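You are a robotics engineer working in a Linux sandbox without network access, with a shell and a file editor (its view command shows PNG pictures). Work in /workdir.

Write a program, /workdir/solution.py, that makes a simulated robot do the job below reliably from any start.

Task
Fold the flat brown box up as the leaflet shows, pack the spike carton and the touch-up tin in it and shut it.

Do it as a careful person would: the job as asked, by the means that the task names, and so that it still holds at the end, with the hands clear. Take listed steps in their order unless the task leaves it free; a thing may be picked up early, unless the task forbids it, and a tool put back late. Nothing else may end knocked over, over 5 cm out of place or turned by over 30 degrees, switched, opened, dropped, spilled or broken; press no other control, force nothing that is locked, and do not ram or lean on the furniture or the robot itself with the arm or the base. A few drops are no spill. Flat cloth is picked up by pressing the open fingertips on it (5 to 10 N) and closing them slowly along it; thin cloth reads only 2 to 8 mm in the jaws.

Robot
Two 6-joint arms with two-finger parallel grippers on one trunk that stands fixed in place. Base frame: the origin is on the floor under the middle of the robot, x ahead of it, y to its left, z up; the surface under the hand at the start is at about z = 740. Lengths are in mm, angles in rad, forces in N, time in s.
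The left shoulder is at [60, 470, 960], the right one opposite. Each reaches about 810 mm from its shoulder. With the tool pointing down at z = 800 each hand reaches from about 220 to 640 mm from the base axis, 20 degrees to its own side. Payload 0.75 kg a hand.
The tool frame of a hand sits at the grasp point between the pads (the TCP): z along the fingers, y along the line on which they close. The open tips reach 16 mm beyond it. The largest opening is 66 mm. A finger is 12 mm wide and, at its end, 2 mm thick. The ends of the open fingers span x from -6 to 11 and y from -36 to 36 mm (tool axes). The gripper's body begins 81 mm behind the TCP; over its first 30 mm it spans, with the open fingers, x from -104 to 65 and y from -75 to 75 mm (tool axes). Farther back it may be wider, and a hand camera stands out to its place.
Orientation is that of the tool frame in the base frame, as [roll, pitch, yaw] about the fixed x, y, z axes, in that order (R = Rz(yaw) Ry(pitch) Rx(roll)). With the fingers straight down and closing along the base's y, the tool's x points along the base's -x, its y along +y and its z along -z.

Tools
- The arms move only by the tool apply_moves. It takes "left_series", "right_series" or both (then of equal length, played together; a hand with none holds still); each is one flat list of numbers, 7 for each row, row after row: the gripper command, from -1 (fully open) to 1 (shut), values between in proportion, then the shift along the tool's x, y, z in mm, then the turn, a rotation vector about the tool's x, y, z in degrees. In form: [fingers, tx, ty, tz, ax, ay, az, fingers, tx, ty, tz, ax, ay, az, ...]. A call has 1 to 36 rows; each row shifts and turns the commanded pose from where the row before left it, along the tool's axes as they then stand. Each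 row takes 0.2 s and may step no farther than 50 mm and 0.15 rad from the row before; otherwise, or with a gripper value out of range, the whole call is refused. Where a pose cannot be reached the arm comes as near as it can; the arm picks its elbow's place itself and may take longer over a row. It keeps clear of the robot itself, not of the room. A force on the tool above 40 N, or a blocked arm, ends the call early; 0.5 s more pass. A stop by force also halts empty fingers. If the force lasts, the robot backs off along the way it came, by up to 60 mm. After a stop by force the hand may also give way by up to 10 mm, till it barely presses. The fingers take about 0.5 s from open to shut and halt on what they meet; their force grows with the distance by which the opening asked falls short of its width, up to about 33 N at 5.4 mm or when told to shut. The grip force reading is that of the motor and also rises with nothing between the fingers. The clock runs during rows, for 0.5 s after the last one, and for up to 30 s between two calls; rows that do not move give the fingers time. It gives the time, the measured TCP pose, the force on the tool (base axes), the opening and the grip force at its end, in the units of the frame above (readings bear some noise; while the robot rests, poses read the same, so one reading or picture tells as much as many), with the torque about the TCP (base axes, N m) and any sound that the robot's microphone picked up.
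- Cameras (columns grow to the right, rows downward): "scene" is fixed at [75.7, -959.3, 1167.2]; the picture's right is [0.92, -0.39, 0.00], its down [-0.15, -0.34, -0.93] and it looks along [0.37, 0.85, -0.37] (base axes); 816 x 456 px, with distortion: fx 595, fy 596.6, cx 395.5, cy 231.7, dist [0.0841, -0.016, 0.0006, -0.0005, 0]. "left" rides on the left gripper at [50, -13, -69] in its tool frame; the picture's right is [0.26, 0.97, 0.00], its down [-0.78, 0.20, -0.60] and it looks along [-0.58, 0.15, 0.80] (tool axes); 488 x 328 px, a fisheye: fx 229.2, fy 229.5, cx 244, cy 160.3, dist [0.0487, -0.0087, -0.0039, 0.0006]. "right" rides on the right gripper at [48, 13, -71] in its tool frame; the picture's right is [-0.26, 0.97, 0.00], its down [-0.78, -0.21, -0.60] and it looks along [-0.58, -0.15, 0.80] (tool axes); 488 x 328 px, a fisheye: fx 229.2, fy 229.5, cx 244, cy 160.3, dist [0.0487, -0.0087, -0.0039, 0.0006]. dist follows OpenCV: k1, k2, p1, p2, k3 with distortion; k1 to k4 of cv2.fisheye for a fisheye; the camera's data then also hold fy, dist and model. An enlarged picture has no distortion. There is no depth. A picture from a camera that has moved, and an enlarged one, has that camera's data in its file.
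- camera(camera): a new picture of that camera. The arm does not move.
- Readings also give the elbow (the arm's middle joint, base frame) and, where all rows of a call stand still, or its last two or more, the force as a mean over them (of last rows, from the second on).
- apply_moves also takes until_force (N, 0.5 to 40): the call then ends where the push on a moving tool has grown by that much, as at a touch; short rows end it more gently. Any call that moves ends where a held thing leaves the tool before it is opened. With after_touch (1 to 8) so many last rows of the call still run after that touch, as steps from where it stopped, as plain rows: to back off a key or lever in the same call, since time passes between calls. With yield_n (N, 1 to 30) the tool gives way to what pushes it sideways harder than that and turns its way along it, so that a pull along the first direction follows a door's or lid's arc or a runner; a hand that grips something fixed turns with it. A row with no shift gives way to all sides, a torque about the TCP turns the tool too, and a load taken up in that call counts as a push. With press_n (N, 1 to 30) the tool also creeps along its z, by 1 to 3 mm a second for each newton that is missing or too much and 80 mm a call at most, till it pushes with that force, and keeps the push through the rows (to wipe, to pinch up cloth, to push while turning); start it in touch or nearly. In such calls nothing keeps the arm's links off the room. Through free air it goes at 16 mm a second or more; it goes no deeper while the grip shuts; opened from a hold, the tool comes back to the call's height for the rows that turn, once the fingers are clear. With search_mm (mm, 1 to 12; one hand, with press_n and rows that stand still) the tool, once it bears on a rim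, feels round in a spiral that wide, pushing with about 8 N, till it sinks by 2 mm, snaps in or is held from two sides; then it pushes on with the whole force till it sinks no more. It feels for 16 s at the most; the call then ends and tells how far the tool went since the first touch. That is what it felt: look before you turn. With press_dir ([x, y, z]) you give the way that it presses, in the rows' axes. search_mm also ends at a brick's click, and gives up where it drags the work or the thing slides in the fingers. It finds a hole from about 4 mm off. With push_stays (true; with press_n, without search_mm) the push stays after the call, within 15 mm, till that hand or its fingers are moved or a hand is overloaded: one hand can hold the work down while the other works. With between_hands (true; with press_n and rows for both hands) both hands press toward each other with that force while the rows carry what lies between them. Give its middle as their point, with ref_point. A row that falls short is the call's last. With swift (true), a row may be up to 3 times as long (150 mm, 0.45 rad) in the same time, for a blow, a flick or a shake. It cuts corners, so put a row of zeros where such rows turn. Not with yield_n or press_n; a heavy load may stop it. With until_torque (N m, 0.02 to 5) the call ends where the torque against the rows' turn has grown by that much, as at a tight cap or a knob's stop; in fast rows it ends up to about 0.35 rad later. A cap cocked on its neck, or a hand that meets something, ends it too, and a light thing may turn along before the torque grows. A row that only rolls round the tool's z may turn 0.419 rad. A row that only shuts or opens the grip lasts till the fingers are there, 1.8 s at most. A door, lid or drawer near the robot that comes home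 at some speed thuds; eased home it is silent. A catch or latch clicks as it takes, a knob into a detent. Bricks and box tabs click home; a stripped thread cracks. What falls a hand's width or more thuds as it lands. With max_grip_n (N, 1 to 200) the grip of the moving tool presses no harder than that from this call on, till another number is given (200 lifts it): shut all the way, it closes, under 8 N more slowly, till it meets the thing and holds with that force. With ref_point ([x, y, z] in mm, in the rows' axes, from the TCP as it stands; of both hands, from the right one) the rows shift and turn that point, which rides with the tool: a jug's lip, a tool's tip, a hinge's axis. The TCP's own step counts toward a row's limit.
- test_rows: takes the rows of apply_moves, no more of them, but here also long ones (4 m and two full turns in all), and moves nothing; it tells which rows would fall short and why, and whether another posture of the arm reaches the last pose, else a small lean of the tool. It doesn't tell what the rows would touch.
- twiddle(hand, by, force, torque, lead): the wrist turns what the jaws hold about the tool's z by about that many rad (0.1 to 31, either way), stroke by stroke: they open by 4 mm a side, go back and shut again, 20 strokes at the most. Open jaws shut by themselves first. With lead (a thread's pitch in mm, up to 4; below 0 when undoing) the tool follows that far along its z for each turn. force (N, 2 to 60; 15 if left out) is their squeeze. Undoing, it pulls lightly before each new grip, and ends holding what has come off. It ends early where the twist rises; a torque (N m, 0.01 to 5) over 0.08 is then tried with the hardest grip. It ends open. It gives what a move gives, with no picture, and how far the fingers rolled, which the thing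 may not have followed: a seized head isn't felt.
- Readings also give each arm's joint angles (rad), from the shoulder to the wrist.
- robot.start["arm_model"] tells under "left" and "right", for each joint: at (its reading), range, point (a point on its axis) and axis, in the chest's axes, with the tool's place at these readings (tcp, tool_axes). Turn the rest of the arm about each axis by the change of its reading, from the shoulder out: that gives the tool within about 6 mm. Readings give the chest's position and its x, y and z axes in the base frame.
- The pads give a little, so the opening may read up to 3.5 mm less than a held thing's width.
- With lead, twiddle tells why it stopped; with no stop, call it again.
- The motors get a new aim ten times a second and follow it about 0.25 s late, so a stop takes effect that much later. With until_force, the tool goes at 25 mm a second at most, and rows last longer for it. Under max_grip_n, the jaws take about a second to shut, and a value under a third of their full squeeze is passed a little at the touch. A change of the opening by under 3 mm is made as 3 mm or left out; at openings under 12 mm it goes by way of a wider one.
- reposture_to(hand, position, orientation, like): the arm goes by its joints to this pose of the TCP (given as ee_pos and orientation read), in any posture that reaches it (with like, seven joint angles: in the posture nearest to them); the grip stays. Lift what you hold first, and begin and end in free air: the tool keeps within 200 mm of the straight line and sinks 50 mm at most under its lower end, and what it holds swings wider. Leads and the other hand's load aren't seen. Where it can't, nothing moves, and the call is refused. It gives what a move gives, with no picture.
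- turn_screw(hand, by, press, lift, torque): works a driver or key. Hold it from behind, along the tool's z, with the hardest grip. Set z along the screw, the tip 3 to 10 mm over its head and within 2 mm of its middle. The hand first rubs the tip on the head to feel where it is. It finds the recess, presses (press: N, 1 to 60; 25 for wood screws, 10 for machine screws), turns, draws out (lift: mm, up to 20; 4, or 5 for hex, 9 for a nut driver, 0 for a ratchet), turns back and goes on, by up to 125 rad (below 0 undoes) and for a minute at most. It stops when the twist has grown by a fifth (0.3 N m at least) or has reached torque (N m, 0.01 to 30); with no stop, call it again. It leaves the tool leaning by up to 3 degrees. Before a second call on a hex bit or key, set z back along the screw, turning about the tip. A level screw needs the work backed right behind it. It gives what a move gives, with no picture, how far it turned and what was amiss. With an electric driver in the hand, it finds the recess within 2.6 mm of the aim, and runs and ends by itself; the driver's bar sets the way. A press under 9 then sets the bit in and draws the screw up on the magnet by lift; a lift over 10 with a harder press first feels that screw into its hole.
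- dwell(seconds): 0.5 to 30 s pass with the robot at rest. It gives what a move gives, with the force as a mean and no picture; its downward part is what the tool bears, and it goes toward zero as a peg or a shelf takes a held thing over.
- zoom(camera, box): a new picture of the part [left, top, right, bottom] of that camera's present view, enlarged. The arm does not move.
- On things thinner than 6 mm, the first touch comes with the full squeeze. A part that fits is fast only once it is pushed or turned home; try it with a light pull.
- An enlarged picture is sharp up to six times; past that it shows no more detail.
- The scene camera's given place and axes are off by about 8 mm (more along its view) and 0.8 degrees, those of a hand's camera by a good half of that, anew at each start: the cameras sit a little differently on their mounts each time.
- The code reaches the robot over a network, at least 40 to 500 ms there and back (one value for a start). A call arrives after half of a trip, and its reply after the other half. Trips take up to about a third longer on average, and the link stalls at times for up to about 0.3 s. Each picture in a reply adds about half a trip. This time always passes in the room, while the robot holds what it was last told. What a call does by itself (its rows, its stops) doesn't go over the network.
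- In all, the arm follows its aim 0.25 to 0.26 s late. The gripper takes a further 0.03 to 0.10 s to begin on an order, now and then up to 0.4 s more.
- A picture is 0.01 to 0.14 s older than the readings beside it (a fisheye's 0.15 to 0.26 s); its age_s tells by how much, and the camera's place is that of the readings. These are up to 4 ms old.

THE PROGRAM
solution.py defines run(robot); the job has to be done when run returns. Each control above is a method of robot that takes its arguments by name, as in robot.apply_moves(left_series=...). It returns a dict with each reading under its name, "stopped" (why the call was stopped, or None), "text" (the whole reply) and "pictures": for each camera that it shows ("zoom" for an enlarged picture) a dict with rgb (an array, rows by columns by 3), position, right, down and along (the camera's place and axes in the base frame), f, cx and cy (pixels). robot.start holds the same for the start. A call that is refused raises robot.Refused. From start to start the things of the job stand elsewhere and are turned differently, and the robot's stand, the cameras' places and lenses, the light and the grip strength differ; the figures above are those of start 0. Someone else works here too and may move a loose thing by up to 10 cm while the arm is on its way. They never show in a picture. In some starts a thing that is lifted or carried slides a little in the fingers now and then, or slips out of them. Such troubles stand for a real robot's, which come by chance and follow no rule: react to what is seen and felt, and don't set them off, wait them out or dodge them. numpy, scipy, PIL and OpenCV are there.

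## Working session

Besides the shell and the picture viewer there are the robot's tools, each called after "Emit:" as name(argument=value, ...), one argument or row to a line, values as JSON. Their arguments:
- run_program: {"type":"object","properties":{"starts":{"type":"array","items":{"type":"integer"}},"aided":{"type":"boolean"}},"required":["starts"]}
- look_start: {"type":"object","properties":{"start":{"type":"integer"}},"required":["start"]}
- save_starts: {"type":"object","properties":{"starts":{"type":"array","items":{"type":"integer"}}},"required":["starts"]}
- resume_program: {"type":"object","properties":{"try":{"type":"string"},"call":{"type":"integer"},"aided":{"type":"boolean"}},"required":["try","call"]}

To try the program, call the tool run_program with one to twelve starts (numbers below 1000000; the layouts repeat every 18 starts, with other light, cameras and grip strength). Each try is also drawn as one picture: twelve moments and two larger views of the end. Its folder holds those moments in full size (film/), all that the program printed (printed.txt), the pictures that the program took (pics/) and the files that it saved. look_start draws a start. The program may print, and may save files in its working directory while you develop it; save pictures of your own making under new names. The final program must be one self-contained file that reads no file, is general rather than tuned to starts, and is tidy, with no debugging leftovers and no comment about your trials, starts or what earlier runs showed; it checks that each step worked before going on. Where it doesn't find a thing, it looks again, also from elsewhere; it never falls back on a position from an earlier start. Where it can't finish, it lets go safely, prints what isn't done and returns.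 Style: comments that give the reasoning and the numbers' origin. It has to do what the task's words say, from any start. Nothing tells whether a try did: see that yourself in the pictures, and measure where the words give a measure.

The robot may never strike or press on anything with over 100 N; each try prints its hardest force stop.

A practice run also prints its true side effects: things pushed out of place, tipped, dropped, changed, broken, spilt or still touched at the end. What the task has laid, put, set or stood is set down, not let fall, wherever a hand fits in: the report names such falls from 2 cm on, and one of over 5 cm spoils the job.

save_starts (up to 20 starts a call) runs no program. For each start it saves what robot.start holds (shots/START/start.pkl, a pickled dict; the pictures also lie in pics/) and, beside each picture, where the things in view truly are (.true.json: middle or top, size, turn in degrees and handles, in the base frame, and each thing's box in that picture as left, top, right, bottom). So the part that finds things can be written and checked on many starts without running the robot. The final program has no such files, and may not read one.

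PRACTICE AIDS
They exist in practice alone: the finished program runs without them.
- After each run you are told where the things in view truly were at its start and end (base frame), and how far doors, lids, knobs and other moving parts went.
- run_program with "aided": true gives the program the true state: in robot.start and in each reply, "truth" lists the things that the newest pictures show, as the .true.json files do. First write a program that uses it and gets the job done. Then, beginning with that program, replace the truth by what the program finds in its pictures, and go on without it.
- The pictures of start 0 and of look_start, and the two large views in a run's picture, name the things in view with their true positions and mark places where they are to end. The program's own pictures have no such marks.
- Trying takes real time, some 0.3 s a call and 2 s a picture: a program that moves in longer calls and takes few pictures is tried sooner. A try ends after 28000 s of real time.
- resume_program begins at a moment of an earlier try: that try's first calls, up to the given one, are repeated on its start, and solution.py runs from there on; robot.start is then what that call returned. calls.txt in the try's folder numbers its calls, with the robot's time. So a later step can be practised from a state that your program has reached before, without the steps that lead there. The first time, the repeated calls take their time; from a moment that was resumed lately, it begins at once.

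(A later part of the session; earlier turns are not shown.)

Emit:
run_program(
  starts=[1],
  aided=true,
)

```text
start 1: the program ran to its end; ended at 2 s after 6 calls; force stops 0; side effects: none; picture: runs/002_start1/film.png
truly, at the start (base frame, mm): flat brown box middle [442.0, -162.0, 741.0], turned -18.0 degrees; spike carton middle [582.0, 164.0, 752.0], turned -159.0 degrees; flat brown box inside top [443.0, -161.0, 743.0], turned -18.0 degrees; touch-up tin middle [325.0, 137.0, 750.0], turned 159.0 degrees; flat brown box left side middle [335.0, -127.0, 741.0], turned to -0.0 degrees (shut 90.0, open 0.0); flat brown box left front ear middle [301.0, -229.0, 741.0], turned to -0.0 degrees (shut 90.0, open 0.0); flat brown box front wall middle [408.0, -265.0, 741.0], turned to -0.0 degrees (shut 90.0, open 0.0); flat brown box wall top middle [399.0, -293.0, 741.0], turned to 0.0 degrees (shut 90.0, open 0.0); flat brown box inner wall middle [390.0, -321.0, 741.0], turned to 0.0 degrees (shut 90.0, open 0.0); flat brown box left back ear middle [368.0, -25.0, 741.0], turned to 0.0 degrees (shut 90.0, open 0.0); flat brown box back wall middle [476.0, -59.0, 741.0], turned to 0.0 degrees (shut 90.0, open 0.0); flat brown box right side middle [550.0, -197.0, 741.0], turned to 0.0 degrees (shut 90.0, open 0.0); flat brown box right front ear middle [516.0, -300.0, 741.0], turned to 0.0 degrees (shut 90.0, open 0.0); flat brown box right back ear middle [583.0, -95.0, 741.0], turned to 0.0 degrees (shut 90.0, open 0.0); flat brown box left lid wing middle [412.0, 74.0, 741.0], turned to 0.0 degrees (shut 90.0, open 0.0); flat brown box lid middle [508.0, 39.0, 741.0], turned to 0.0 degrees (shut 90.0, open 0.0)
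truly, at the end (base frame, mm): flat brown box middle [442.0, -162.0, 741.0], turned -18.0 degrees; spike carton middle [582.0, 164.0, 752.0], turned -159.0 degrees; flat brown box inside top [443.0, -161.0, 743.0], turned -18.0 degrees; touch-up tin middle [325.0, 137.0, 750.0], turned 159.0 degrees; flat brown box left side middle [335.0, -127.0, 741.0], turned to -0.0 degrees (shut 90.0, open 0.0); flat brown box left front ear middle [301.0, -229.0, 741.0], turned to -0.0 degrees (shut 90.0, open 0.0); flat brown box front wall middle [408.0, -265.0, 741.0], turned to -0.0 degrees (shut 90.0, open 0.0); flat brown box wall top middle [399.0, -293.0, 741.0], turned to 0.0 degrees (shut 90.0, open 0.0); flat brown box inner wall middle [390.0, -321.0, 741.0], turned to 0.0 degrees (shut 90.0, open 0.0); flat brown box left back ear middle [368.0, -25.0, 741.0], turned to 0.0 degrees (shut 90.0, open 0.0); flat brown box back wall middle [476.0, -59.0, 741.0], turned to 0.0 degrees (shut 90.0, open 0.0); flat brown box right side middle [550.0, -197.0, 741.0], turned to 0.0 degrees (shut 90.0, open 0.0); flat brown box right front ear middle [516.0, -300.0, 741.0], turned to 0.0 degrees (shut 90.0, open 0.0); flat brown box right back ear middle [583.0, -95.0, 741.0], turned to 0.0 degrees (shut 90.0, open 0.0); flat brown box left lid wing middle [412.0, 74.0, 741.0], turned to 0.0 degrees (shut 90.0, open 0.0); flat brown box lid middle [508.0, 39.0, 741.0], turned to 0.0 degrees (shut 90.0, open 0.0)
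truly, parts that move: flat brown box left side turns from 90 (shut) to 0 (open) degrees: -0 at the start, -0 to -0 on the way, -0 at the end; flat brown box left front ear turns from 90 (shut) to 0 (open) degrees: -0 at the start, -0 to -0 on the way, -0 at the end; flat brown box front wall turns from 90 (shut) to 0 (open) degrees: -0 at the start, -0 to -0 on the way, -0 at the end; flat brown box wall top turns from 90 (shut) to 0 (open) degrees: 0 at the start, 0 to 0 on the way, 0 at the end; flat brown box inner wall turns from 90 (shut) to 0 (open) degrees: 0 at the start, 0 to 0 on the way, 0 at the end; flat brown box left back ear turns from 90 (shut) to 0 (open) degrees: 0 at the start, 0 to 0 on the way, 0 at the end; flat brown box back wall turns from 90 (shut) to 0 (open) degrees: 0 at the start, 0 to 0 on the way, 0 at the end; flat brown box right side turns from 90 (shut) to 0 (open) degrees: 0 at the start, 0 to 0 on the way, 0 at the end
2.18 times; it has an f, cx and cy of its own
{'position': array([ 137.1, -786.3, 1134.7]), 'right': array([ 0.9295, -0.3689,  0.    ]), 'down': array([-0.1332, -0.3355, -0.9326]), 'along': array([ 0.344 ,  0.8668, -0.361 ]), 'f': 1230.8, 'cx': 301.1, 'cy': 25.4, 'age_s': 0.119, 'rgb': (453, 816, 3)}
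```

```bash
cd /workdir; ls -R runs/002_start1; cat runs/002_start1/calls.txt; cat runs/002_start1/printed.txt
```

```text
runs/002_start1:
calls.txt
film
film.png
pics
printed.txt
solution.py

runs/002_start1/film:
00_0s.png
01_0s.png
02_0s.png
03_0s.png
04_0s.png
05_0s.png
06_2s.png
07_2s.png
08_2s.png
09_2s.png
10_2s.png
11_2s.png

runs/002_start1/pics:
000_left.json
000_left.png
000_right.json
000_right.png
000_scene.json
000_scene.png
001_zoom.json
001_zoom.png
002_zoom.json
002_zoom.png
003_zoom.json
003_zoom.png
004_zoom.json
004_zoom.png
005_zoom.json
005_zoom.png
006_zoom.json
006_zoom.png
1 0.1 s zoom
2 0.5 s zoom
3 0.8 s zoom
4 1.2 s zoom
5 1.5 s zoom
6 1.8 s zoom
2.18 times; it has an f, cx and cy of its own
{'position': array([ 137.1, -786.3, 1134.7]), 'right': array([ 0.9295, -0.3689,  0.    ]), 'down': array([-0.1332, -0.3355, -0.9326]), 'along': array([ 0.344 ,  0.8668, -0.361 ]), 'f': 1230.8, 'cx': 301.1, 'cy': 25.4, 'age_s': 0.119, 'rgb': (453, 816, 3)}
```

View /workdir/runs/002_start1/pics/001_zoom.png

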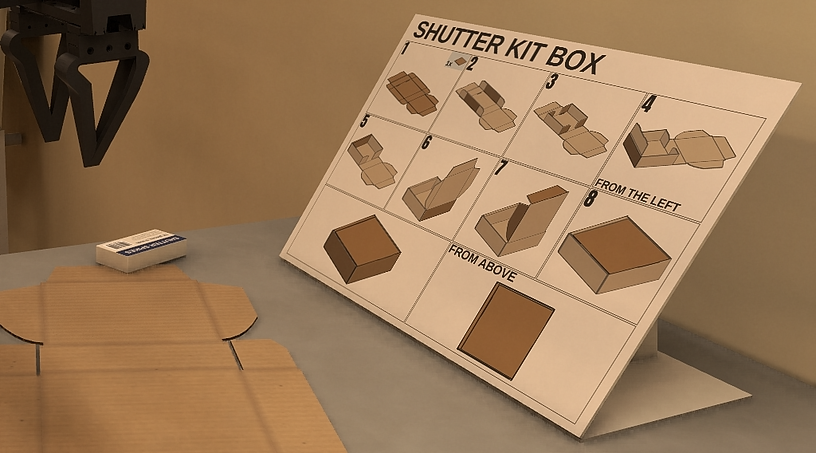

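View /workdir/runs/002_start1/pics/002_zoom.png

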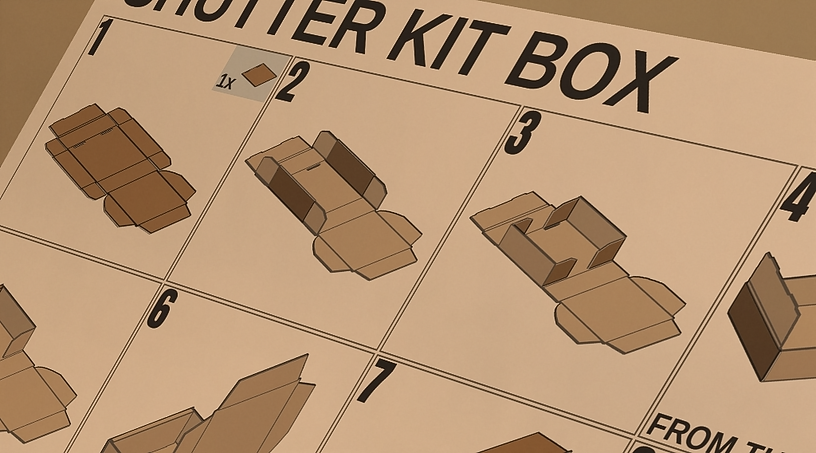

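View /workdir/runs/002_start1/pics/003_zoom.png

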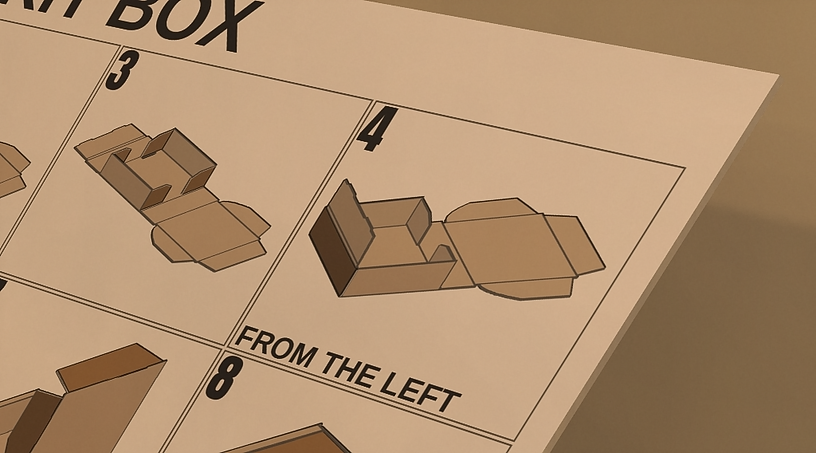

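View /workdir/runs/002_start1/pics/004_zoom.png

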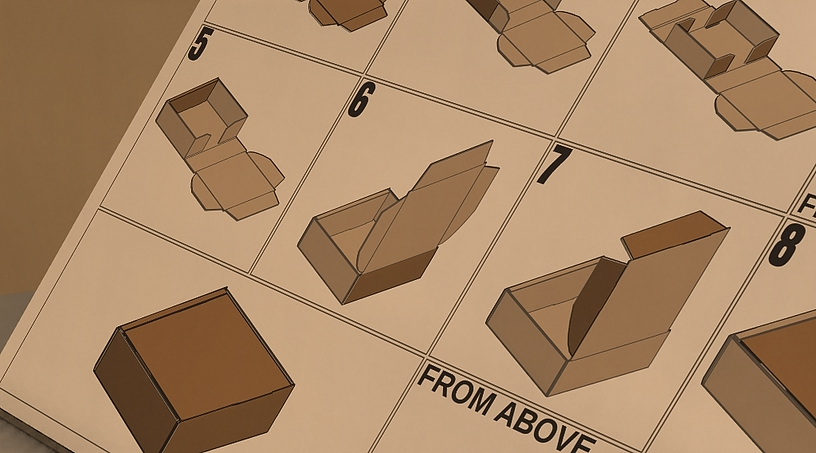

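View /workdir/runs/002_start1/pics/005_zoom.png

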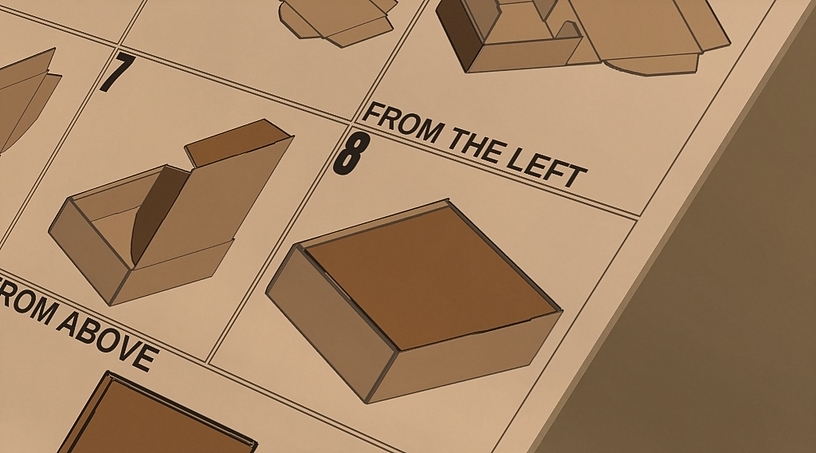

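View /workdir/runs/002_start1/pics/006_zoom.png

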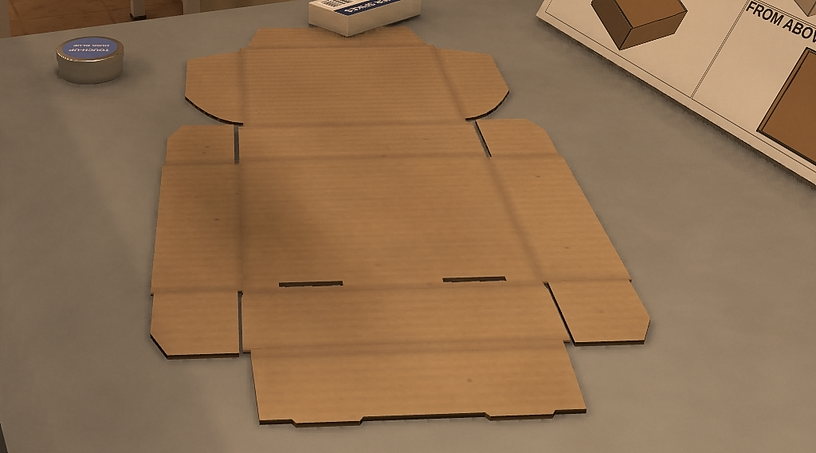

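View /workdir/runs/002_start1/film.png

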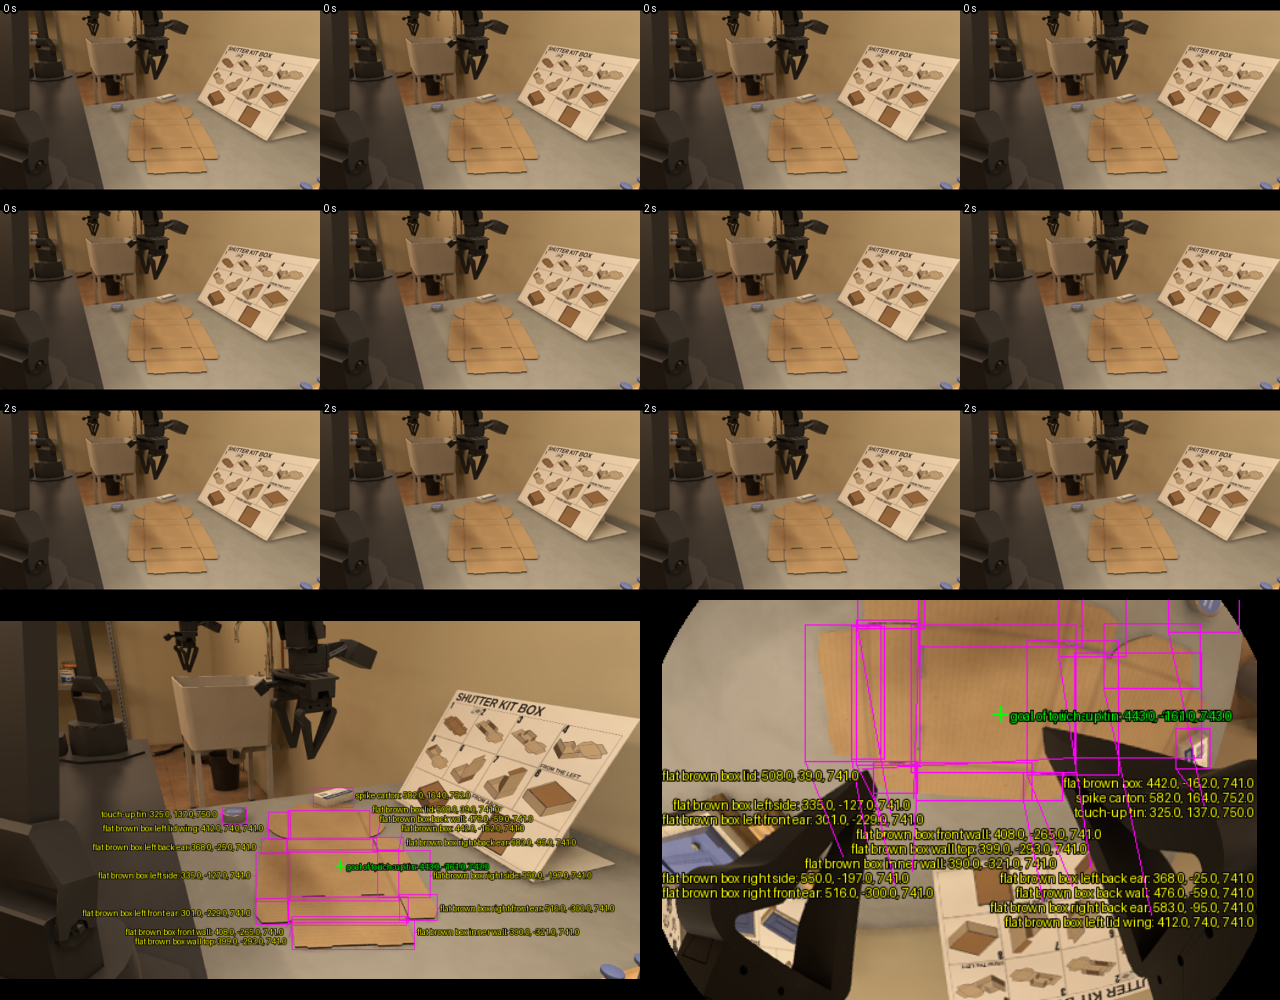

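```bash
cd /workdir; pip list 2>/dev/null | head -40; which gcc g++ cc; python3 -c "
import json, numpy as np, collections
A=collections.defaultdict(list)
for i in range(18):
    T={}
    for c in ['scene','left','right']:
        d=json.load(open(f'shots/{i}/pics/000_{c}.true.json'))
        for t in d['things']: T[t['name']]=t
    b=T['flat brown box']; 
    # refine yaw from panel centres
    c=np.array(b['centre'][:2]); a=np.radians(b['yaw'])
    R=np.array([[np.cos(a),np.sin(a)],[-np.sin(a),np.cos(a)]])
    for n,t in T.items():
        if n.startswith('flat brown box ') and 'pivot' in t:
            A[n+' c'].append(R@(np.array(t['centre'][:2])-c))
            A[n+' p'].append(np.r_[R@(np.array(t['pivot'][:2])-c),t['pivot'][2]])
            A[n+' a'].append(R@(np.array(t['axis'][:2])))
            if 'handles' in t: A[n+' h'].append(R@(np.array(t['handles'][0][:2])-c))
        if n in('leaflet','blue spike'): print(i,t)
    A['inside'].append(R@(np.array(T['flat brown box inside']['top'][:2])-c))
for k in sorted(A): print(k[15:] if k.startswith('flat') else k,len(A[k]),np.round(np.mean(A[k],0),1),np.round(np.std(A[k],0),1))
"

```

```text
12 {'name': 'leaflet', 'centre': [744.0, 23.0, 873.0], 'size': [420.0, 193.0, 265.0], 'yaw': -76.0, 'tilt': 0, 'foot_top_z': [740.0, 1005.0], 'box': [241, 167, 416, 324]}
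16 {'name': 'blue spike', 'centre': [551.0, -555.0, 785.0], 'size': [19.0, 19.0, 82.0], 'yaw': -90.0, 'tilt': 2, 'foot_top_z': [744.0, 826.0]}
back wall a 18 [ 1. -0.] [0. 0.]
back wall c 18 [ -0.  108.2] [0.8 0.4]
back wall p 18 [  0.   81.5 741.8] [0.6 0.3 0.4]
front wall a 18 [-1.  0.] [0. 0.]
front wall c 18 [-1.000e-01 -1.084e+02] [0.5 0.4]
front wall p 18 [ -0.  -81.6 741.7] [0.5 0.4 0.4]
inner wall a 13 [-1. -0.] [0. 0.]
inner wall c 13 [  -0.  -167.7] [0.7 0.4]
inner wall h 13 [-1.000e-01 -1.857e+02] [0.9 0.4]
inner wall p 13 [  -0.  -141.5  741.8] [0.7 0.4 0.4]
left back ear a 17 [ 1. -0.] [0. 0.]
left back ear c 17 [-113.   107.6] [0.8 0.7]
left back ear h 17 [-102.4  130.1] [0.8 0.7]
left back ear p 17 [-113.8   78.2  741.7] [0.7 0.7 0.5]
left front ear a 14 [-1.  0.] [0. 0.]
left front ear c 14 [-113.  -107.7] [0.7 0.7]
left front ear h 14 [-102.5 -130.4] [0.6 0.6]
left front ear p 14 [-113.9  -78.4  741.6] [0.6 0.8 0.5]
left lid wing a 11 [0. 1.] [0. 0.]
left lid wing c 11 [-102.2  214.8] [1.2 0.5]
left lid wing h 11 [-119.   227.1] [1.2 0.5]
left lid wing p 11 [-81.8 211.2 741.1] [1.3 0.5 0.3]
left side a 17 [0. 1.] [0. 0.]
left side c 17 [-113.2   -0. ] [0.4 0.6]
left side p 17 [-8.660e+01 -1.000e-01  7.417e+02] [0.3 0.6 0.5]
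lid a 18 [ 1. -0.] [0. 0.]
lid c 18 [ -0.  211.2] [1.2 0.4]
lid flap a 7 [ 1. -0.] [0. 0.]
lid flap c 7 [  0.  309.5] [1.6 0.5]
lid flap h 7 [1.000e-01 3.245e+02] [1.9 0.2]
lid flap p 7 [  0.  287.5 741.7] [1.6 0.5 0.5]
lid p 18 [  0.  134.6 741. ] [0.9 0.3 0. ]
right back ear a 16 [ 1. -0.] [0. 0.]
right back ear c 16 [113.1 107.5] [0.6 0.6]
right back ear h 16 [108.6 130.1] [0.8 0.5]
right back ear p 16 [113.8  78.2 741.8] [0.6 0.5 0.4]
right front ear a 12 [-1.  0.] [0. 0.]
right front ear c 12 [ 113.2 -107.7] [0.4 0.6]
right front ear h 12 [ 108.8 -130.2] [0.6 0.6]
right front ear p 12 [113.8 -78.4 741.9] [0.4 0.6 0.3]
right lid wing a 16 [-0. -1.] [0. 0.]
right lid wing c 16 [102.5 214.4] [1.2 0.5]
right lid wing h 16 [119.1 226.8] [1.3 0.5]
right lid wing p 16 [ 82.1 211.2 741.1] [1.3 0.5 0.2]
right side a 17 [-0. -1.] [0. 0.]
right side c 17 [ 1.132e+02 -1.000e-01] [0.4 0.6]
right side p 17 [ 8.640e+01 -1.000e-01  7.419e+02] [0.4 0.6 0.3]
wall top a 18 [-1.  0.] [0. 0.]
wall top c 18 [   0.  -138.1] [0.6 0.4]
wall top p 18 [-1.000e-01 -1.346e+02  7.417e+02] [0.7 0.4 0.4]
inside 18 [0.1 1.6] [0.4 0.4]which: no gcc in (/usr/local/sbin:/usr/local/bin:/usr/sbin:/usr/bin:/sbin:/bin)
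which: no g++ in (/usr/local/sbin:/usr/local/bin:/usr/sbin:/usr/bin:/sbin:/bin)
which: no cc in (/usr/local/sbin:/usr/local/bin:/usr/sbin:/usr/bin:/sbin:/bin)
```

```bash
cd /workdir; cat > solution.py <<'E'
import time, numpy as np
def show(r):
    print(r['text']); print('KEYS',[k for k in r.keys()], list(r.get('pictures',{}).keys()), len(r.get('truth',[]) or []))
def run(robot):
    print([m for m in dir(robot) if not m.startswith('_')])
    print(type(robot.start['truth']), str(robot.start['truth'])[:300])
    t=time.time()
    r=robot.apply_moves(right_series=[-1,0,0,20,0,0,0]*3); show(r); print(time.time()-t)
    r=robot.apply_moves(right_series=[-1,0,0,0,0,0,0]*3); print(r['right_ee_pos'],r['right_orientation']);print(time.time()-t)
    r=robot.apply_moves(right_series=[-1,0,0,0,0,0,0]*3); print(r['right_ee_pos'],r['right_orientation']);print(time.time()-t)
    r=robot.apply_moves(right_series=[-1,0,0,-20,0,0,0]*3); print(r['right_ee_pos'],r['right_orientation']);print(time.time()-t)
    r=robot.apply_moves(right_series=[-1,0,0,20,0,0,0]*3); print(r['right_ee_pos'],r['right_orientation']);print(time.time()-t)
    r=robot.apply_moves(right_series=[1,0,0,-20,0,0,0]*3); print(r['right_ee_pos'],r['right_orientation']);print(time.time()-t)
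    r=robot.camera(camera='right'); show(r)
    r=robot.test_rows(right_series=[1,-500,0,0,0,0,0]); show(r)
    r=robot.dwell(seconds=0.5); show(r)
    r=robot.zoom(camera='right',box=[150,60,400,260]); show(r)
E
```

```text
(no output)
```

Emit:
run_program(
  starts=[3],
  aided=true,
)

```text
start 3: the program ran to its end; ended at 10 s after 10 calls; force stops 0; side effects: none; picture: runs/003_start3/film.png
truly, at the start (base frame, mm): flat brown box middle [442.0, 9.0, 742.0], turned -164.0 degrees; spike carton middle [620.0, 271.0, 750.0], turned 24.0 degrees; flat brown box inside top [442.0, 8.0, 743.0], turned -164.0 degrees; touch-up tin middle [347.0, 264.0, 750.0], turned 120.0 degrees; flat brown box right side middle [333.0, -23.0, 742.0], turned to -0.0 degrees (shut 90.0, open 0.0); flat brown box right front ear middle [303.0, 81.0, 742.0], turned to -0.0 degrees (shut 90.0, open 0.0); flat brown box right back ear middle [364.0, -126.0, 742.0], turned to -0.0 degrees (shut 90.0, open 0.0); flat brown box inner wall middle [395.0, 170.0, 742.0], turned to 0.0 degrees (shut 90.0, open 0.0); flat brown box wall top middle [403.0, 142.0, 742.0], turned to -0.0 degrees (shut 90.0, open 0.0); flat brown box front wall middle [411.0, 113.0, 742.0], turned to 0.0 degrees (shut 90.0, open 0.0); flat brown box back wall middle [473.0, -94.0, 742.0], turned to -0.1 degrees (shut 90.0, open 0.0); flat brown box right lid wing middle [404.0, -225.0, 741.0], turned to -0.0 degrees (shut 90.0, open 0.0); flat brown box left front ear middle [520.0, 144.0, 742.0], turned to -0.0 degrees (shut 90.0, open 0.0); flat brown box left side middle [551.0, 41.0, 742.0], turned to -0.0 degrees (shut 90.0, open 0.0); flat brown box lid middle [502.0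, -193.0, 741.0], turned to 0.1 degrees (shut 90.0, open 0.0); flat brown box left back ear middle [581.0, -62.0, 742.0], turned to -0.0 degrees (shut 90.0, open 0.0)
truly, at the end (base frame, mm): flat brown box middle [442.0, 9.0, 742.0], turned -164.0 degrees; spike carton middle [620.0, 271.0, 750.0], turned 24.0 degrees; flat brown box inside top [442.0, 8.0, 743.0], turned -164.0 degrees; touch-up tin middle [347.0, 264.0, 750.0], turned 120.0 degrees; flat brown box right side middle [333.0, -23.0, 742.0], turned to -0.0 degrees (shut 90.0, open 0.0); flat brown box right front ear middle [303.0, 81.0, 742.0], turned to -0.0 degrees (shut 90.0, open 0.0); flat brown box right back ear middle [364.0, -126.0, 742.0], turned to -0.0 degrees (shut 90.0, open 0.0); flat brown box inner wall middle [395.0, 170.0, 742.0], turned to 0.0 degrees (shut 90.0, open 0.0); flat brown box wall top middle [403.0, 142.0, 742.0], turned to -0.0 degrees (shut 90.0, open 0.0); flat brown box front wall middle [411.0, 113.0, 742.0], turned to 0.0 degrees (shut 90.0, open 0.0); flat brown box back wall middle [473.0, -94.0, 742.0], turned to -0.1 degrees (shut 90.0, open 0.0); flat brown box right lid wing middle [404.0, -225.0, 741.0], turned to -0.0 degrees (shut 90.0, open 0.0); flat brown box left front ear middle [520.0, 144.0, 742.0], turned to -0.0 degrees (shut 90.0, open 0.0); flat brown box lid middle [502.0, -193.0, 741.0], turned to 0.1 degrees (shut 90.0, open 0.0); flat brown box left side middle [551.0, 41.0, 742.0], turned to -0.0 degrees (shut 90.0, open 0.0); flat brown box left back ear middle [581.0, -62.0, 742.0], turned to -0.0 degrees (shut 90.0, open 0.0)
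truly, parts that move: flat brown box right side turns from 90 (shut) to 0 (open) degrees: -0 at the start, -0 to -0 on the way, -0 at the end; flat brown box right front ear turns from 90 (shut) to 0 (open) degrees: -0 at the start, -0 to -0 on the way, -0 at the end; flat brown box right back ear turns from 90 (shut) to 0 (open) degrees: -0 at the start, -0 to -0 on the way, -0 at the end; flat brown box inner wall turns from 90 (shut) to 0 (open) degrees: 0 at the start, 0 to 0 on the way, 0 at the end; flat brown box wall top turns from 90 (shut) to 0 (open) degrees: -0 at the start, -0 to -0 on the way, -0 at the end; flat brown box front wall turns from 90 (shut) to 0 (open) degrees: 0 at the start, 0 to 0 on the way, 0 at the end; flat brown box back wall turns from 90 (shut) to 0 (open) degrees: -0.1 at the start, -0.1 to -0.1 on the way, -0.1 at the end; flat brown box right lid wing turns from 90 (shut) to 0 (open) degrees: -0 at the start, -0 to -0 on the way, -0 at the end
, 960.1]
chest axes: [[1.0, 0.0, 0.0], [0.0, 1.0, 0.0], [0.0, 0.0, 1.0]]
KEYS ['stopped', 'text', 't', 'left_ee_pos', 'left_orientation', 'left_ft_force', 'left_torque', 'left_gripper_width', 'left_grip_force', 'left_joint angles', 'left_elbow', 'right_ee_pos', 'right_orientation', 'right_ft_force', 'right_torque', 'right_gripper_width', 'right_grip_force', 'right_joint angles', 'right_elbow', "right joints allow a turn about the tool's z of", 'chest position', 'chest axes', 'truth', 'pictures'] [] 16
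0.5785090923309326
[286.9, -23.8, 968.0] [-3.116, -0.016, -3.14]
1.0692930221557617
[286.9, -23.9, 968.2] [-3.116, -0.016, -3.14]
1.551938772201538
[286.3, -24.0, 1033.9] [-3.128, -0.009, -3.138]
2.092383861541748
[287.2, -23.1, 971.1] [-3.119, -0.014, -3.14]
2.932529926300049
[286.1, -24.6, 1034.9] [-3.126, -0.01, -3.138]
3.4426777362823486
taken
KEYS ['stopped', 'text', 'taken', 'truth', 'pictures'] ['right'] 16
right hand would fall short: row 1 (row 1: the arm is stretched; short by 431.0 mm and 0.0 rad; no clear posture reaches the last pose from here)
KEYS ['stopped', 'text', 'right hand would fall short', 'truth', 'pictures'] [] 16
t: 9.5
left_ee_pos: [334.0, 297.8, 1032.8]
left_orientation: [3.135, -0.009, 3.14]
left_ft_force: [0.1, -0.2, 0.8]
left_mean force: [0.94, -0.58, 0.52]
left_torque: [0.06, 0.05, 0.03]
left_gripper_width: 66.1
left_grip_force: 0.0
left_joint angles: [0.562, -0.106, 0.0, 1.784, -0.002, 1.475, 0.559]
left_elbow: [82.9, 454.9, 1265.0]
right_ee_pos: [286.2, -24.6, 1036.0]
right_orientation: [-3.128, -0.009, -3.138]
right_ft_force: [-5.4, -8.4, -4.3]
right_mean force: [-4.71, -8.79, -4.16]
right_torque: [0.13, -0.03, 0.05]
right_gripper_width: 0.0
right_grip_force: 18.0
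right_joint angles: [1.1, 0.55, 0.0, 0.85, 0.002, 1.759, 1.096]
right_elbow: [153.9, -285.0, 1185.1]
chest position: [0.0, -0.2, 960.1]
chest axes: [[1.0, 0.0, 0.0], [0.0, 1.0, 0.0], [0.0, 0.0, 1.0]]
KEYS ['stopped', 'text', 't', 'left_ee_pos', 'left_orientation', 'left_ft_force', 'left_mean force', 'left_torque', 'left_gripper_width', 'left_grip_force', 'left_joint angles', 'left_elbow', 'right_ee_pos', 'right_orientation', 'right_ft_force', 'right_mean force', 'right_torque', 'right_gripper_width', 'right_grip_force', 'right_joint angles', 'right_elbow', 'chest position', 'chest axes', 'truth', 'pictures'] [] 16
1.63 times; it has an f, cx and cy of its own
KEYS ['stopped', 'text', '1.63 times; it has an f, cx and cy of its own', 'truth', 'pictures'] ['zoom'] 16
```

```bash
cd /workdir; head -c 2300 runs/003_start3/printed.txt; cat runs/003_start3/calls.txt; python3 -c "
from PIL import Image
a=Image.open('runs/003_start3/pics/007_right.png') if __import__('os').path.exists('runs/003_start3/pics/007_right.png') else None
import glob; print(glob.glob('runs/003_start3/pics/*png'))
"; python3 -c "
import pkgutil; print(sorted(m.name for m in pkgutil.iter_modules() if 'site-packages' in str(getattr(m.module_finder,'path',''))))"
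```

```text
['Refused', 'start']
<class 'list'> [{'name': 'flat brown box', 'centre': [442.0, 9.0, 742.0], 'size': [173.0, 163.0, 3.0], 'yaw': -164.0, 'tilt': 0, 'foot_top_z': [740.0, 743.0]}, {'name': 'spike carton', 'centre': [620.0, 271.0, 750.0], 'size': [95.0, 50.0, 20.0], 'yaw': 24.0, 'tilt': 0, 'foot_top_z': [740.0, 760.0]}, {'name': 'flat
t: 1.2
left_ee_pos: [334.0, 297.7, 1032.9]
left_orientation: [3.135, -0.009, 3.138]
left_ft_force: [1.0, -1.9, 0.8]
left_torque: [0.14, 0.08, 0.01]
left_gripper_width: 66.1
left_grip_force: 0.1
left_joint angles: [0.562, -0.105, 0.0, 1.784, -0.002, 1.477, 0.559]
left_elbow: [82.9, 454.9, 1265.0]
right_ee_pos: [287.0, -23.6, 968.4]
right_orientation: [-3.116, -0.016, -3.14]
right_ft_force: [5.1, 10.0, 1.4]
right_torque: [-0.13, -0.01, -0.01]
right_gripper_width: 66.1
right_grip_force: 0.1
right_joint angles: [1.1, 0.55, 0.0, 1.077, 0.002, 1.545, 1.096]
right_elbow: [154.1, -285.1, 1184.9]
right joints allow a turn about the tool's z of: [1.92, -4.014]
chest position: [0.0, -0.2, 960.1]
chest axes: [[1.0, 0.0, 0.0], [0.0, 1.0, 0.0], [0.0, 0.0, 1.0]]
KEYS ['stopped', 'text', 't', 'left_ee_pos', 'left_orientation', 'left_ft_force', 'left_torque', 'left_gripper_width', 'left_grip_force', 'left_joint angles', 'left_elbow', 'right_ee_pos', 'right_orientation', 'right_ft_force', 'right_torque', 'right_gripper_width', 'right_grip_force', 'right_joint angles', 'right_elbow', "right joints allow a turn about the tool's z of", 'chest position', 'chest axes', 'truth', 'pictures'] [] 16
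0.5785090923309326
[286.9, -23.8, 968.0] [-3.116, -0.016, -3.14]
1.0692930221557617
[286.9, -23.9, 968.2] [-3.116, -0.016, -3.14]
1.551938772201538
[286.3, -24.0, 1033.9] [-3.128, -0.009, -3.138]
2.092383861541748
[287.2, -23.1, 971.1] [-3.119, -0.014, -3.14]
2.932529926300049
[286.1, -24.6, 1034.9] [-3.126, -0.01, -3.138]
3.4426777362823486
taken
KEYS ['stopped', 'text', 'taken', 'truth', 'pictures'] ['right'] 16
right hand would fall short: row 1 (row 1: the arm is stretched; short by 431.0 mm and 0.0 rad; no clear posture reaches the last pose from here)
KEYS ['stopped', 'text', 'right hand would fall short', 'truth', 'pictures'] [] 16
t: 9.5
left_ee_pos: [334.0, 297.8, 1032.8]
left_orientation: [3.135, -0.009, 3.14]
left_ft_force: [0.1, -0.2, 0.8]
left_mean1 1.2 s apply_moves
2 2.6 s apply_moves
3 3.9 s apply_moves
4 5.2 s apply_moves
5 6.5 s apply_moves
6 7.8 s apply_moves
7 8.0 s camera
8 8.3 s test_rows
9 9.5 s dwell
10 9.7 s zoom
['runs/003_start3/pics/011_zoom.png', 'runs/003_start3/pics/000_scene.png', 'runs/003_start3/pics/000_left.png', 'runs/003_start3/pics/000_right.png', 'runs/003_start3/pics/008_right.png']
['OpenGL', 'PIL', 'absl', 'etils', 'fsspec', 'glfw', 'importlib_resources', 'mujoco', 'numpy', 'scipy', 'typing_extensions', 'zipp']
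```

```bash
mkdir -p /workdir/dev && cd /workdir/dev
cat > base.py <<'E'
import numpy as np, cv2, time, pickle
from scipy.spatial.transform import Rotation as Rot, Slerp
np.set_printoptions(precision=1, suppress=True, linewidth=200)
TABLE = 740.0
TIP = 16.0
def unit(v):
    v = np.asarray(v, float); return v / np.linalg.norm(v)
def rot(axis, deg):
    return Rot.from_rotvec(unit(axis) * np.radians(deg)).as_matrix()
def pose(R, p):
    T = np.eye(4); T[:3, :3] = R; T[:3, 3] = p; return T
def inv(T):
    return pose(T[:3, :3].T, -T[:3, :3].T @ T[:3, 3])
def xf(T, p):
    return np.asarray(p, float) @ T[:3, :3].T + T[:3, 3]
def frame(z, y):
    z = unit(z); y = np.asarray(y, float); y = unit(y - z * (y @ z))
    return np.column_stack([np.cross(y, z), y, z])
def rotvec(R):
    return Rot.from_matrix(R).as_rotvec()
def angle(R):
    return np.degrees(np.linalg.norm(rotvec(R)))
SH = {'left': np.array([60., 470, 960]), 'right': np.array([60., -470, 960])}
UP, FORE, HAND = 305.9, 300.0, 200.0
def ik(side, T):
    """joint angles (waist azimuth, elbow stretch 0..1, forearm roll, wrist pitch, wrist roll) in deg"""
    R = T[:3, :3]; w = T[:3, 3] - HAND * R[:, 2] - SH[side]
    az = np.arctan2(w[1], w[0]); r = np.hypot(w[0], w[1]); d = np.hypot(r, w[2])
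    c = np.clip((d * d + FORE**2 - UP**2) / (2 * d * FORE), -1, 1)
    el = np.arctan2(w[2], r) - np.arccos(c)
    fx = np.array([np.cos(el) * np.cos(az), np.cos(el) * np.sin(az), np.sin(el)])
    fy = np.array([-np.sin(az), np.cos(az), 0]); fz = np.cross(fx, fy)
    z = R[:, 2]
    pitch = np.arccos(np.clip(z @ fx, -1, 1)); roll = np.arctan2(z @ fy, -z @ fz)
    ax = np.cos(roll) * fy + np.sin(roll) * fz
    y = R[:, 1]
    spin = np.arctan2(np.cross(ax, y) @ z, ax @ y)
    return np.array([np.degrees(az), d, np.degrees(roll), np.degrees(pitch), np.degrees(spin)])
E
python3 -c "
from base import *
import pickle
for i in [0,1,3,5]:
    s=pickle.load(open(f'../shots/{i}/start.pkl','rb'))
    for h in ['left','right']:
        T=pose(Rot.from_euler('xyz',s[h+'_orientation']).as_matrix(),s[h+'_ee_pos'])
        m=s['arm_model'][h]; P=np.array(m['point'])
        print(h,ik(h,T),np.degrees(s[h+'_joint angles']),np.linalg.norm(P[3]-P[1]),np.linalg.norm(P[5]-P[3]),np.linalg.norm(np.array(m['tcp'])-P[5]), np.array(m['tcp'])+s['chest position']-T[:3,3])
import mujoco; print(mujoco.__version__)
"

```

```text
left [-54.2 563.3  -0.   98.6 -54. ] [54.3 28.1  0.  54.3  0.  98.7 54. ] 305.864299976313 299.95109601400026 199.73209556803835 [ 0.1 -0.6 -0.1]
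right [ 39.5 463.2   0.1  86.3  39.4] [39.5  2.9  0.  91.5  0.1 86.4 39.4] 305.89607712424163 300.0060832716564 199.81851766040103 [ 0.  -0.4 -0.1]
left [ 42.3 455.6   0.   86.1  42.2] [-42.3   1.9   0.   93.8   0.   86.  -42.2] 305.8377020578071 299.9454783789881 199.79074052618154 [-0.2 -0.1  0. ]
right [ 42.  478.5  -0.   80.6  41.8] [42.  13.3  0.  87.   0.  80.6 41.8] 305.8249499305117 299.96348111061786 199.72315839681687 [ 0.  -0.2  0. ]
left [-32.2 425.1   0.   84.6 -32. ] [ 32.2  -6.    0.  102.2  -0.1  84.6  32. ] 305.8509604366153 299.93380936466633 199.7128688893132 [ 0.  -0.1  0. ]
right [ 63.1 574.5  -0.1 100.8  62.8] [ 63.   31.9   0.   48.3   0.  100.8  62.8] 305.8719012920278 300.0161495653192 199.7304683817669 [ 0.  -0.2  0.2]
left [ 40.8 512.2   0.1  82.1  40.4] [-40.8  22.8   0.   75.7  -0.1  82.2 -40.5] 305.83541325359954 300.0582943362839 199.8164157420506 [ 0.2  0.  -0.2]
right [ 50.6 510.9  -0.2  95.6  50.3] [50.6  8.9  0.  76.4 -0.1 95.5 50.3] 305.84705327990326 300.04434672228035 199.7220568690399 [-0.2 -0.2 -0.4]
3.10.0
```

```bash
cd /workdir/dev && cat > arms.py <<'E'
SIDES = ('left', 'right')
LOG = open('log.txt', 'w')
def log(*a):
    print(*a, file=LOG, flush=True)
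def between(A, B, s):
    R = A[:3, :3] @ Rot.from_rotvec(s * rotvec(A[:3, :3].T @ B[:3, :3])).as_matrix()
    return pose(R, A[:3, 3] + s * (B[:3, 3] - A[:3, 3]))
class Arms:
    def __init__(s, robot, state=None):
        s.robot = robot; s.r = robot.start; s.T = {}
        s.take(robot.start)
        s.cmd = {h: s.at(h) for h in SIDES}; s.grip = {h: -1.0 for h in SIDES}; s.n = 0
        if state: s.cmd, s.grip, s.n = state
    def take(s, r):
        if 'left_ee_pos' in r: s.r = r
        for t in r.get('truth') or []: s.T[t['name'].replace('flat brown box ', '')] = t
    def at(s, h):
        return pose(Rot.from_euler('xyz', s.r[h + '_orientation']).as_matrix(), s.r[h + '_ee_pos'])
    def force(s, h): return np.array(s.r[h + '_ft_force'])
    def box(s):
        b = s.T['flat brown box']
        return pose(rot([0, 0, 1], b['yaw']), [b['centre'][0], b['centre'][1], TABLE])
    def angles(s):
        b = s.T['flat brown box']
        out = 'box %s %s t%s ' % (b['centre'], b['yaw'], b['tilt'])
        for n, t in sorted(s.T.items()):
            if 'now' in t and abs(t['now']) > 0.7: out += ''.join(w[0] for w in n.split()).upper() + '=%.0f ' % t['now']
        return out
    def go(s, left=None, right=None, step=30.0, turn=8.0, hold=0, **kw):
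        """each hand: a pose, or a list of poses / (pose, grip) / grip; k-th entries are reached together"""
        way = {}
        for h, w in (('left', left), ('right', right)):
            if w is not None: way[h] = w if isinstance(w, list) else [w]
        K = max(len(w) for w in way.values())
        rows = {h: [] for h in way}; cur = {h: s.cmd[h] for h in way}; g = dict(s.grip)
        for k in range(K):
            tgt = {}; n = 1
            for h, w in way.items():
                e = w[k] if k < len(w) else cur[h]
                if isinstance(e, tuple): e, g[h] = e
                elif np.isscalar(e): g[h] = e; e = cur[h]
                tgt[h] = e
                n = max(n, int(np.ceil(np.linalg.norm(e[:3, 3] - cur[h][:3, 3]) / step - 1e-6)), int(np.ceil(angle(cur[h][:3, :3].T @ e[:3, :3]) / turn - 1e-6)))
            for h in way:
                rows[h] += [(between(cur[h], tgt[h], (i + 1) / n), g[h]) for i in range(n)]
                cur[h] = tgt[h]
        for h in way: rows[h] += [rows[h][-1]] * hold
        N = len(next(iter(rows.values())))
        for a in range(0, N, 36):
            args = {}
            for h in way:
                ser = []
                for T, gr in rows[h][a:a + 36]:
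                    D = inv(s.cmd[h]) @ T
                    ser += [float(gr)] + [round(float(v), 4) for v in D[:3, 3]] + [round(float(v), 5) for v in np.degrees(rotvec(D[:3, :3]))]
                    s.cmd[h] = T; s.grip[h] = gr
                args[h + '_series'] = ser
            r = s.robot.apply_moves(**args, **kw); s.take(r); s.n += 1
            extra = [l for l in r['text'].split('\n') if not l.startswith(('t:', 'left_', 'right_', 'chest', 'left joints', 'right joints'))]
            if extra: log('   !!', s.n, extra)
            if r['stopped']:
                for h in way: s.cmd[h] = s.at(h)
                return r['stopped']
    def rep(s, tag='', hands=SIDES):
        o = '%s #%d ' % (tag, s.n)
        for h in hands:
            o += '%s e%s F%s ' % (h[0].upper(), xf(s.at(h), [0, 0, TIP]) - xf(s.cmd[h], [0, 0, TIP]), s.force(h).round())
        log(o + s.angles())
    def pic(s, cam, box=None):
        r = s.robot.camera(camera=cam) if box is None else s.robot.zoom(camera=cam, box=[int(v) for v in box])
        s.take(r); s.n += 1
        return r['pictures'][cam if box is None else 'zoom']
    def save(s, name):
        pickle.dump((s.cmd, s.grip, s.n), open(name + '.pkl', 'wb')); log('saved', name, 'at call', s.n)
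def project(c, P):
    P = np.atleast_2d(P) - c['position']
    x, y, z = P @ c['right'], P @ c['down'], P @ c['along']
    f, fy = c['f'], c.get('fy', c['f']); k = c.get('dist')
    if c.get('model') == 'fisheye':
        r = np.hypot(x, y) + 1e-9; t = np.arctan2(r, z)
        d = t * (1 + k[0] * t**2 + k[1] * t**4 + k[2] * t**6 + k[3] * t**8) / r
        return np.stack([c['cx'] + f * x * d, c['cy'] + fy * y * d], -1)
    x, y = x / z, y / z
    if k is not None:
        r2 = x * x + y * y; d = 1 + k[0] * r2 + k[1] * r2**2 + k[4] * r2**3
        x, y = x * d + 2 * k[2] * x * y + k[3] * (r2 + 2 * x * x), y * d + k[2] * (r2 + 2 * y * y) + 2 * k[3] * x * y
    return np.stack([c['cx'] + f * x, c['cy'] + fy * y], -1)
def tip_pose(p, z, y):
    R = frame(z, y); return pose(R, np.asarray(p, float) - TIP * R[:, 2])
def moved(T, d):
    T = T.copy(); T[:3, 3] += d; return T
E
cat > mk.sh <<'E'
#!/bin/bash
cd /workdir/dev; cat "$@" > ../solution.py; python3 -m py_compile ../solution.py
E
chmod +x mk.sh
cat > e1.py <<'E'
def run(robot):
    A = Arms(robot); c = robot.start['pictures']['scene']
    p = np.array([330., 330, 900]); d = p - c['position']; d[2] = 0; d = unit(d); side = np.cross(d, [0,0,1])
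    if side[1] < 0: side = -side
    for g, y in ((-1, side), (1, side), (1, -d if d[0] > 0 else d)):
        T = tip_pose(p, [0, 0, -1], y); log(ik('left', T))
        A.go(left=(T, g), hold=3); A.rep(hands=['left'])
        u, v = project(c, p + [0, 0, 95])[0]
        z = A.pic('scene', [max(0,u - 150), max(0,v - 140), u + 150, v + 140])
        pickle.dump((z, A.at('left')), open('z%d.pkl' % A.n, 'wb'))
        A.pic('left')
E
./mk.sh base.py arms.py e1.py
```

```text
(no output)
```

Emit:
run_program(
  starts=[7],
  aided=true,
)

```text
start 7: the program ran to its end; ended at 8 s after 9 calls; force stops 0; side effects: none; picture: runs/004_start7/film.png
truly, at the start (base frame, mm): flat brown box middle [457.0, -117.0, 742.0], turned 137.0 degrees; spike carton middle [465.0, 167.0, 750.0], turned 102.0 degrees; flat brown box inside top [456.0, -118.0, 743.0], turned 137.0 degrees; touch-up tin middle [336.0, 133.0, 750.0], turned -59.0 degrees; flat brown box right front ear middle [448.0, 39.0, 742.0], turned to -0.0 degrees (shut 90.0, open 0.0); flat brown box right side middle [374.0, -40.0, 742.0], turned to -0.0 degrees (shut 90.0, open 0.0); flat brown box right back ear middle [301.0, -118.0, 742.0], turned to -0.0 degrees (shut 90.0, open 0.0); flat brown box wall top middle [551.0, -16.0, 742.0], turned to -0.0 degrees (shut 90.0, open 0.0); flat brown box inner wall middle [571.0, 5.0, 742.0], turned to 0.0 degrees (shut 90.0, open 0.0); flat brown box front wall middle [531.0, -38.0, 742.0], turned to 0.0 degrees (shut 90.0, open 0.0); flat brown box back wall middle [383.0, -196.0, 742.0], turned to -0.1 degrees (shut 90.0, open 0.0); flat brown box right lid wing middle [235.0, -204.0, 741.0], turned to -0.0 degrees (shut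 90.0, open 0.0); flat brown box lid middle [312.0, -271.0, 741.0], turned to 0.1 degrees (shut 90.0, open 0.0); flat brown box left back ear middle [466.0, -273.0, 742.0], turned to -0.0 degrees (shut 90.0, open 0.0); flat brown box left side middle [539.0, -194.0, 742.0], turned to -0.0 degrees (shut 90.0, open 0.0); flat brown box left lid wing middle [385.0, -344.0, 741.0], turned to -0.0 degrees (shut 90.0, open 0.0)
truly, at the end (base frame, mm): flat brown box middle [457.0, -117.0, 742.0], turned 137.0 degrees; spike carton middle [465.0, 167.0, 750.0], turned 102.0 degrees; flat brown box inside top [456.0, -118.0, 743.0], turned 137.0 degrees; touch-up tin middle [336.0, 133.0, 750.0], turned -59.0 degrees; flat brown box right back ear middle [301.0, -118.0, 742.0], turned to -0.0 degrees (shut 90.0, open 0.0); flat brown box right side middle [374.0, -40.0, 742.0], turned to -0.0 degrees (shut 90.0, open 0.0); flat brown box back wall middle [383.0, -196.0, 742.0], turned to -0.1 degrees (shut 90.0, open 0.0); flat brown box right lid wing middle [235.0, -204.0, 741.0], turned to -0.0 degrees (shut 90.0, open 0.0); flat brown box lid middle [312.0, -271.0, 741.0], turned to 0.1 degrees (shut 90.0, open 0.0); flat brown box right front ear middle [448.0, 39.0, 742.0], turned to -0.0 degrees (shut 90.0, open 0.0); flat brown box front wall middle [531.0, -38.0, 742.0], turned to 0.0 degrees (shut 90.0, open 0.0); flat brown box left back ear middle [466.0, -273.0, 742.0], turned to -0.0 degrees (shut 90.0, open 0.0); flat brown box left side middle [539.0, -194.0, 742.0], turned to -0.0 degrees (shut 90.0, open 0.0); flat brown box wall top middle [551.0, -16.0, 742.0], turned to -0.0 degrees (shut 90.0, open 0.0); flat brown box left lid wing middle [385.0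, -344.0, 741.0], turned to -0.0 degrees (shut 90.0, open 0.0); flat brown box lid flap middle [245.0, -343.0, 741.0], turned to -0.0 degrees (shut 90.0, open 0.0)
truly, parts that move: flat brown box right front ear turns from 90 (shut) to 0 (open) degrees: -0 at the start, -0 to -0 on the way, -0 at the end; flat brown box right side turns from 90 (shut) to 0 (open) degrees: -0 at the start, -0 to -0 on the way, -0 at the end; flat brown box right back ear turns from 90 (shut) to 0 (open) degrees: -0 at the start, -0 to -0 on the way, -0 at the end; flat brown box wall top turns from 90 (shut) to 0 (open) degrees: -0 at the start, -0 to -0 on the way, -0 at the end; flat brown box inner wall turns from 90 (shut) to 0 (open) degrees: 0 at the start, 0 to 0 on the way, 0 at the end; flat brown box front wall turns from 90 (shut) to 0 (open) degrees: 0 at the start, 0 to 0 on the way, 0 at the end; flat brown box back wall turns from 90 (shut) to 0 (open) degrees: -0.1 at the start, -0.1 to -0.1 on the way, -0.1 at the end; flat brown box right lid wing turns from 90 (shut) to 0 (open) degrees: -0 at the start, -0 to -0 on the way, -0 at the end
```

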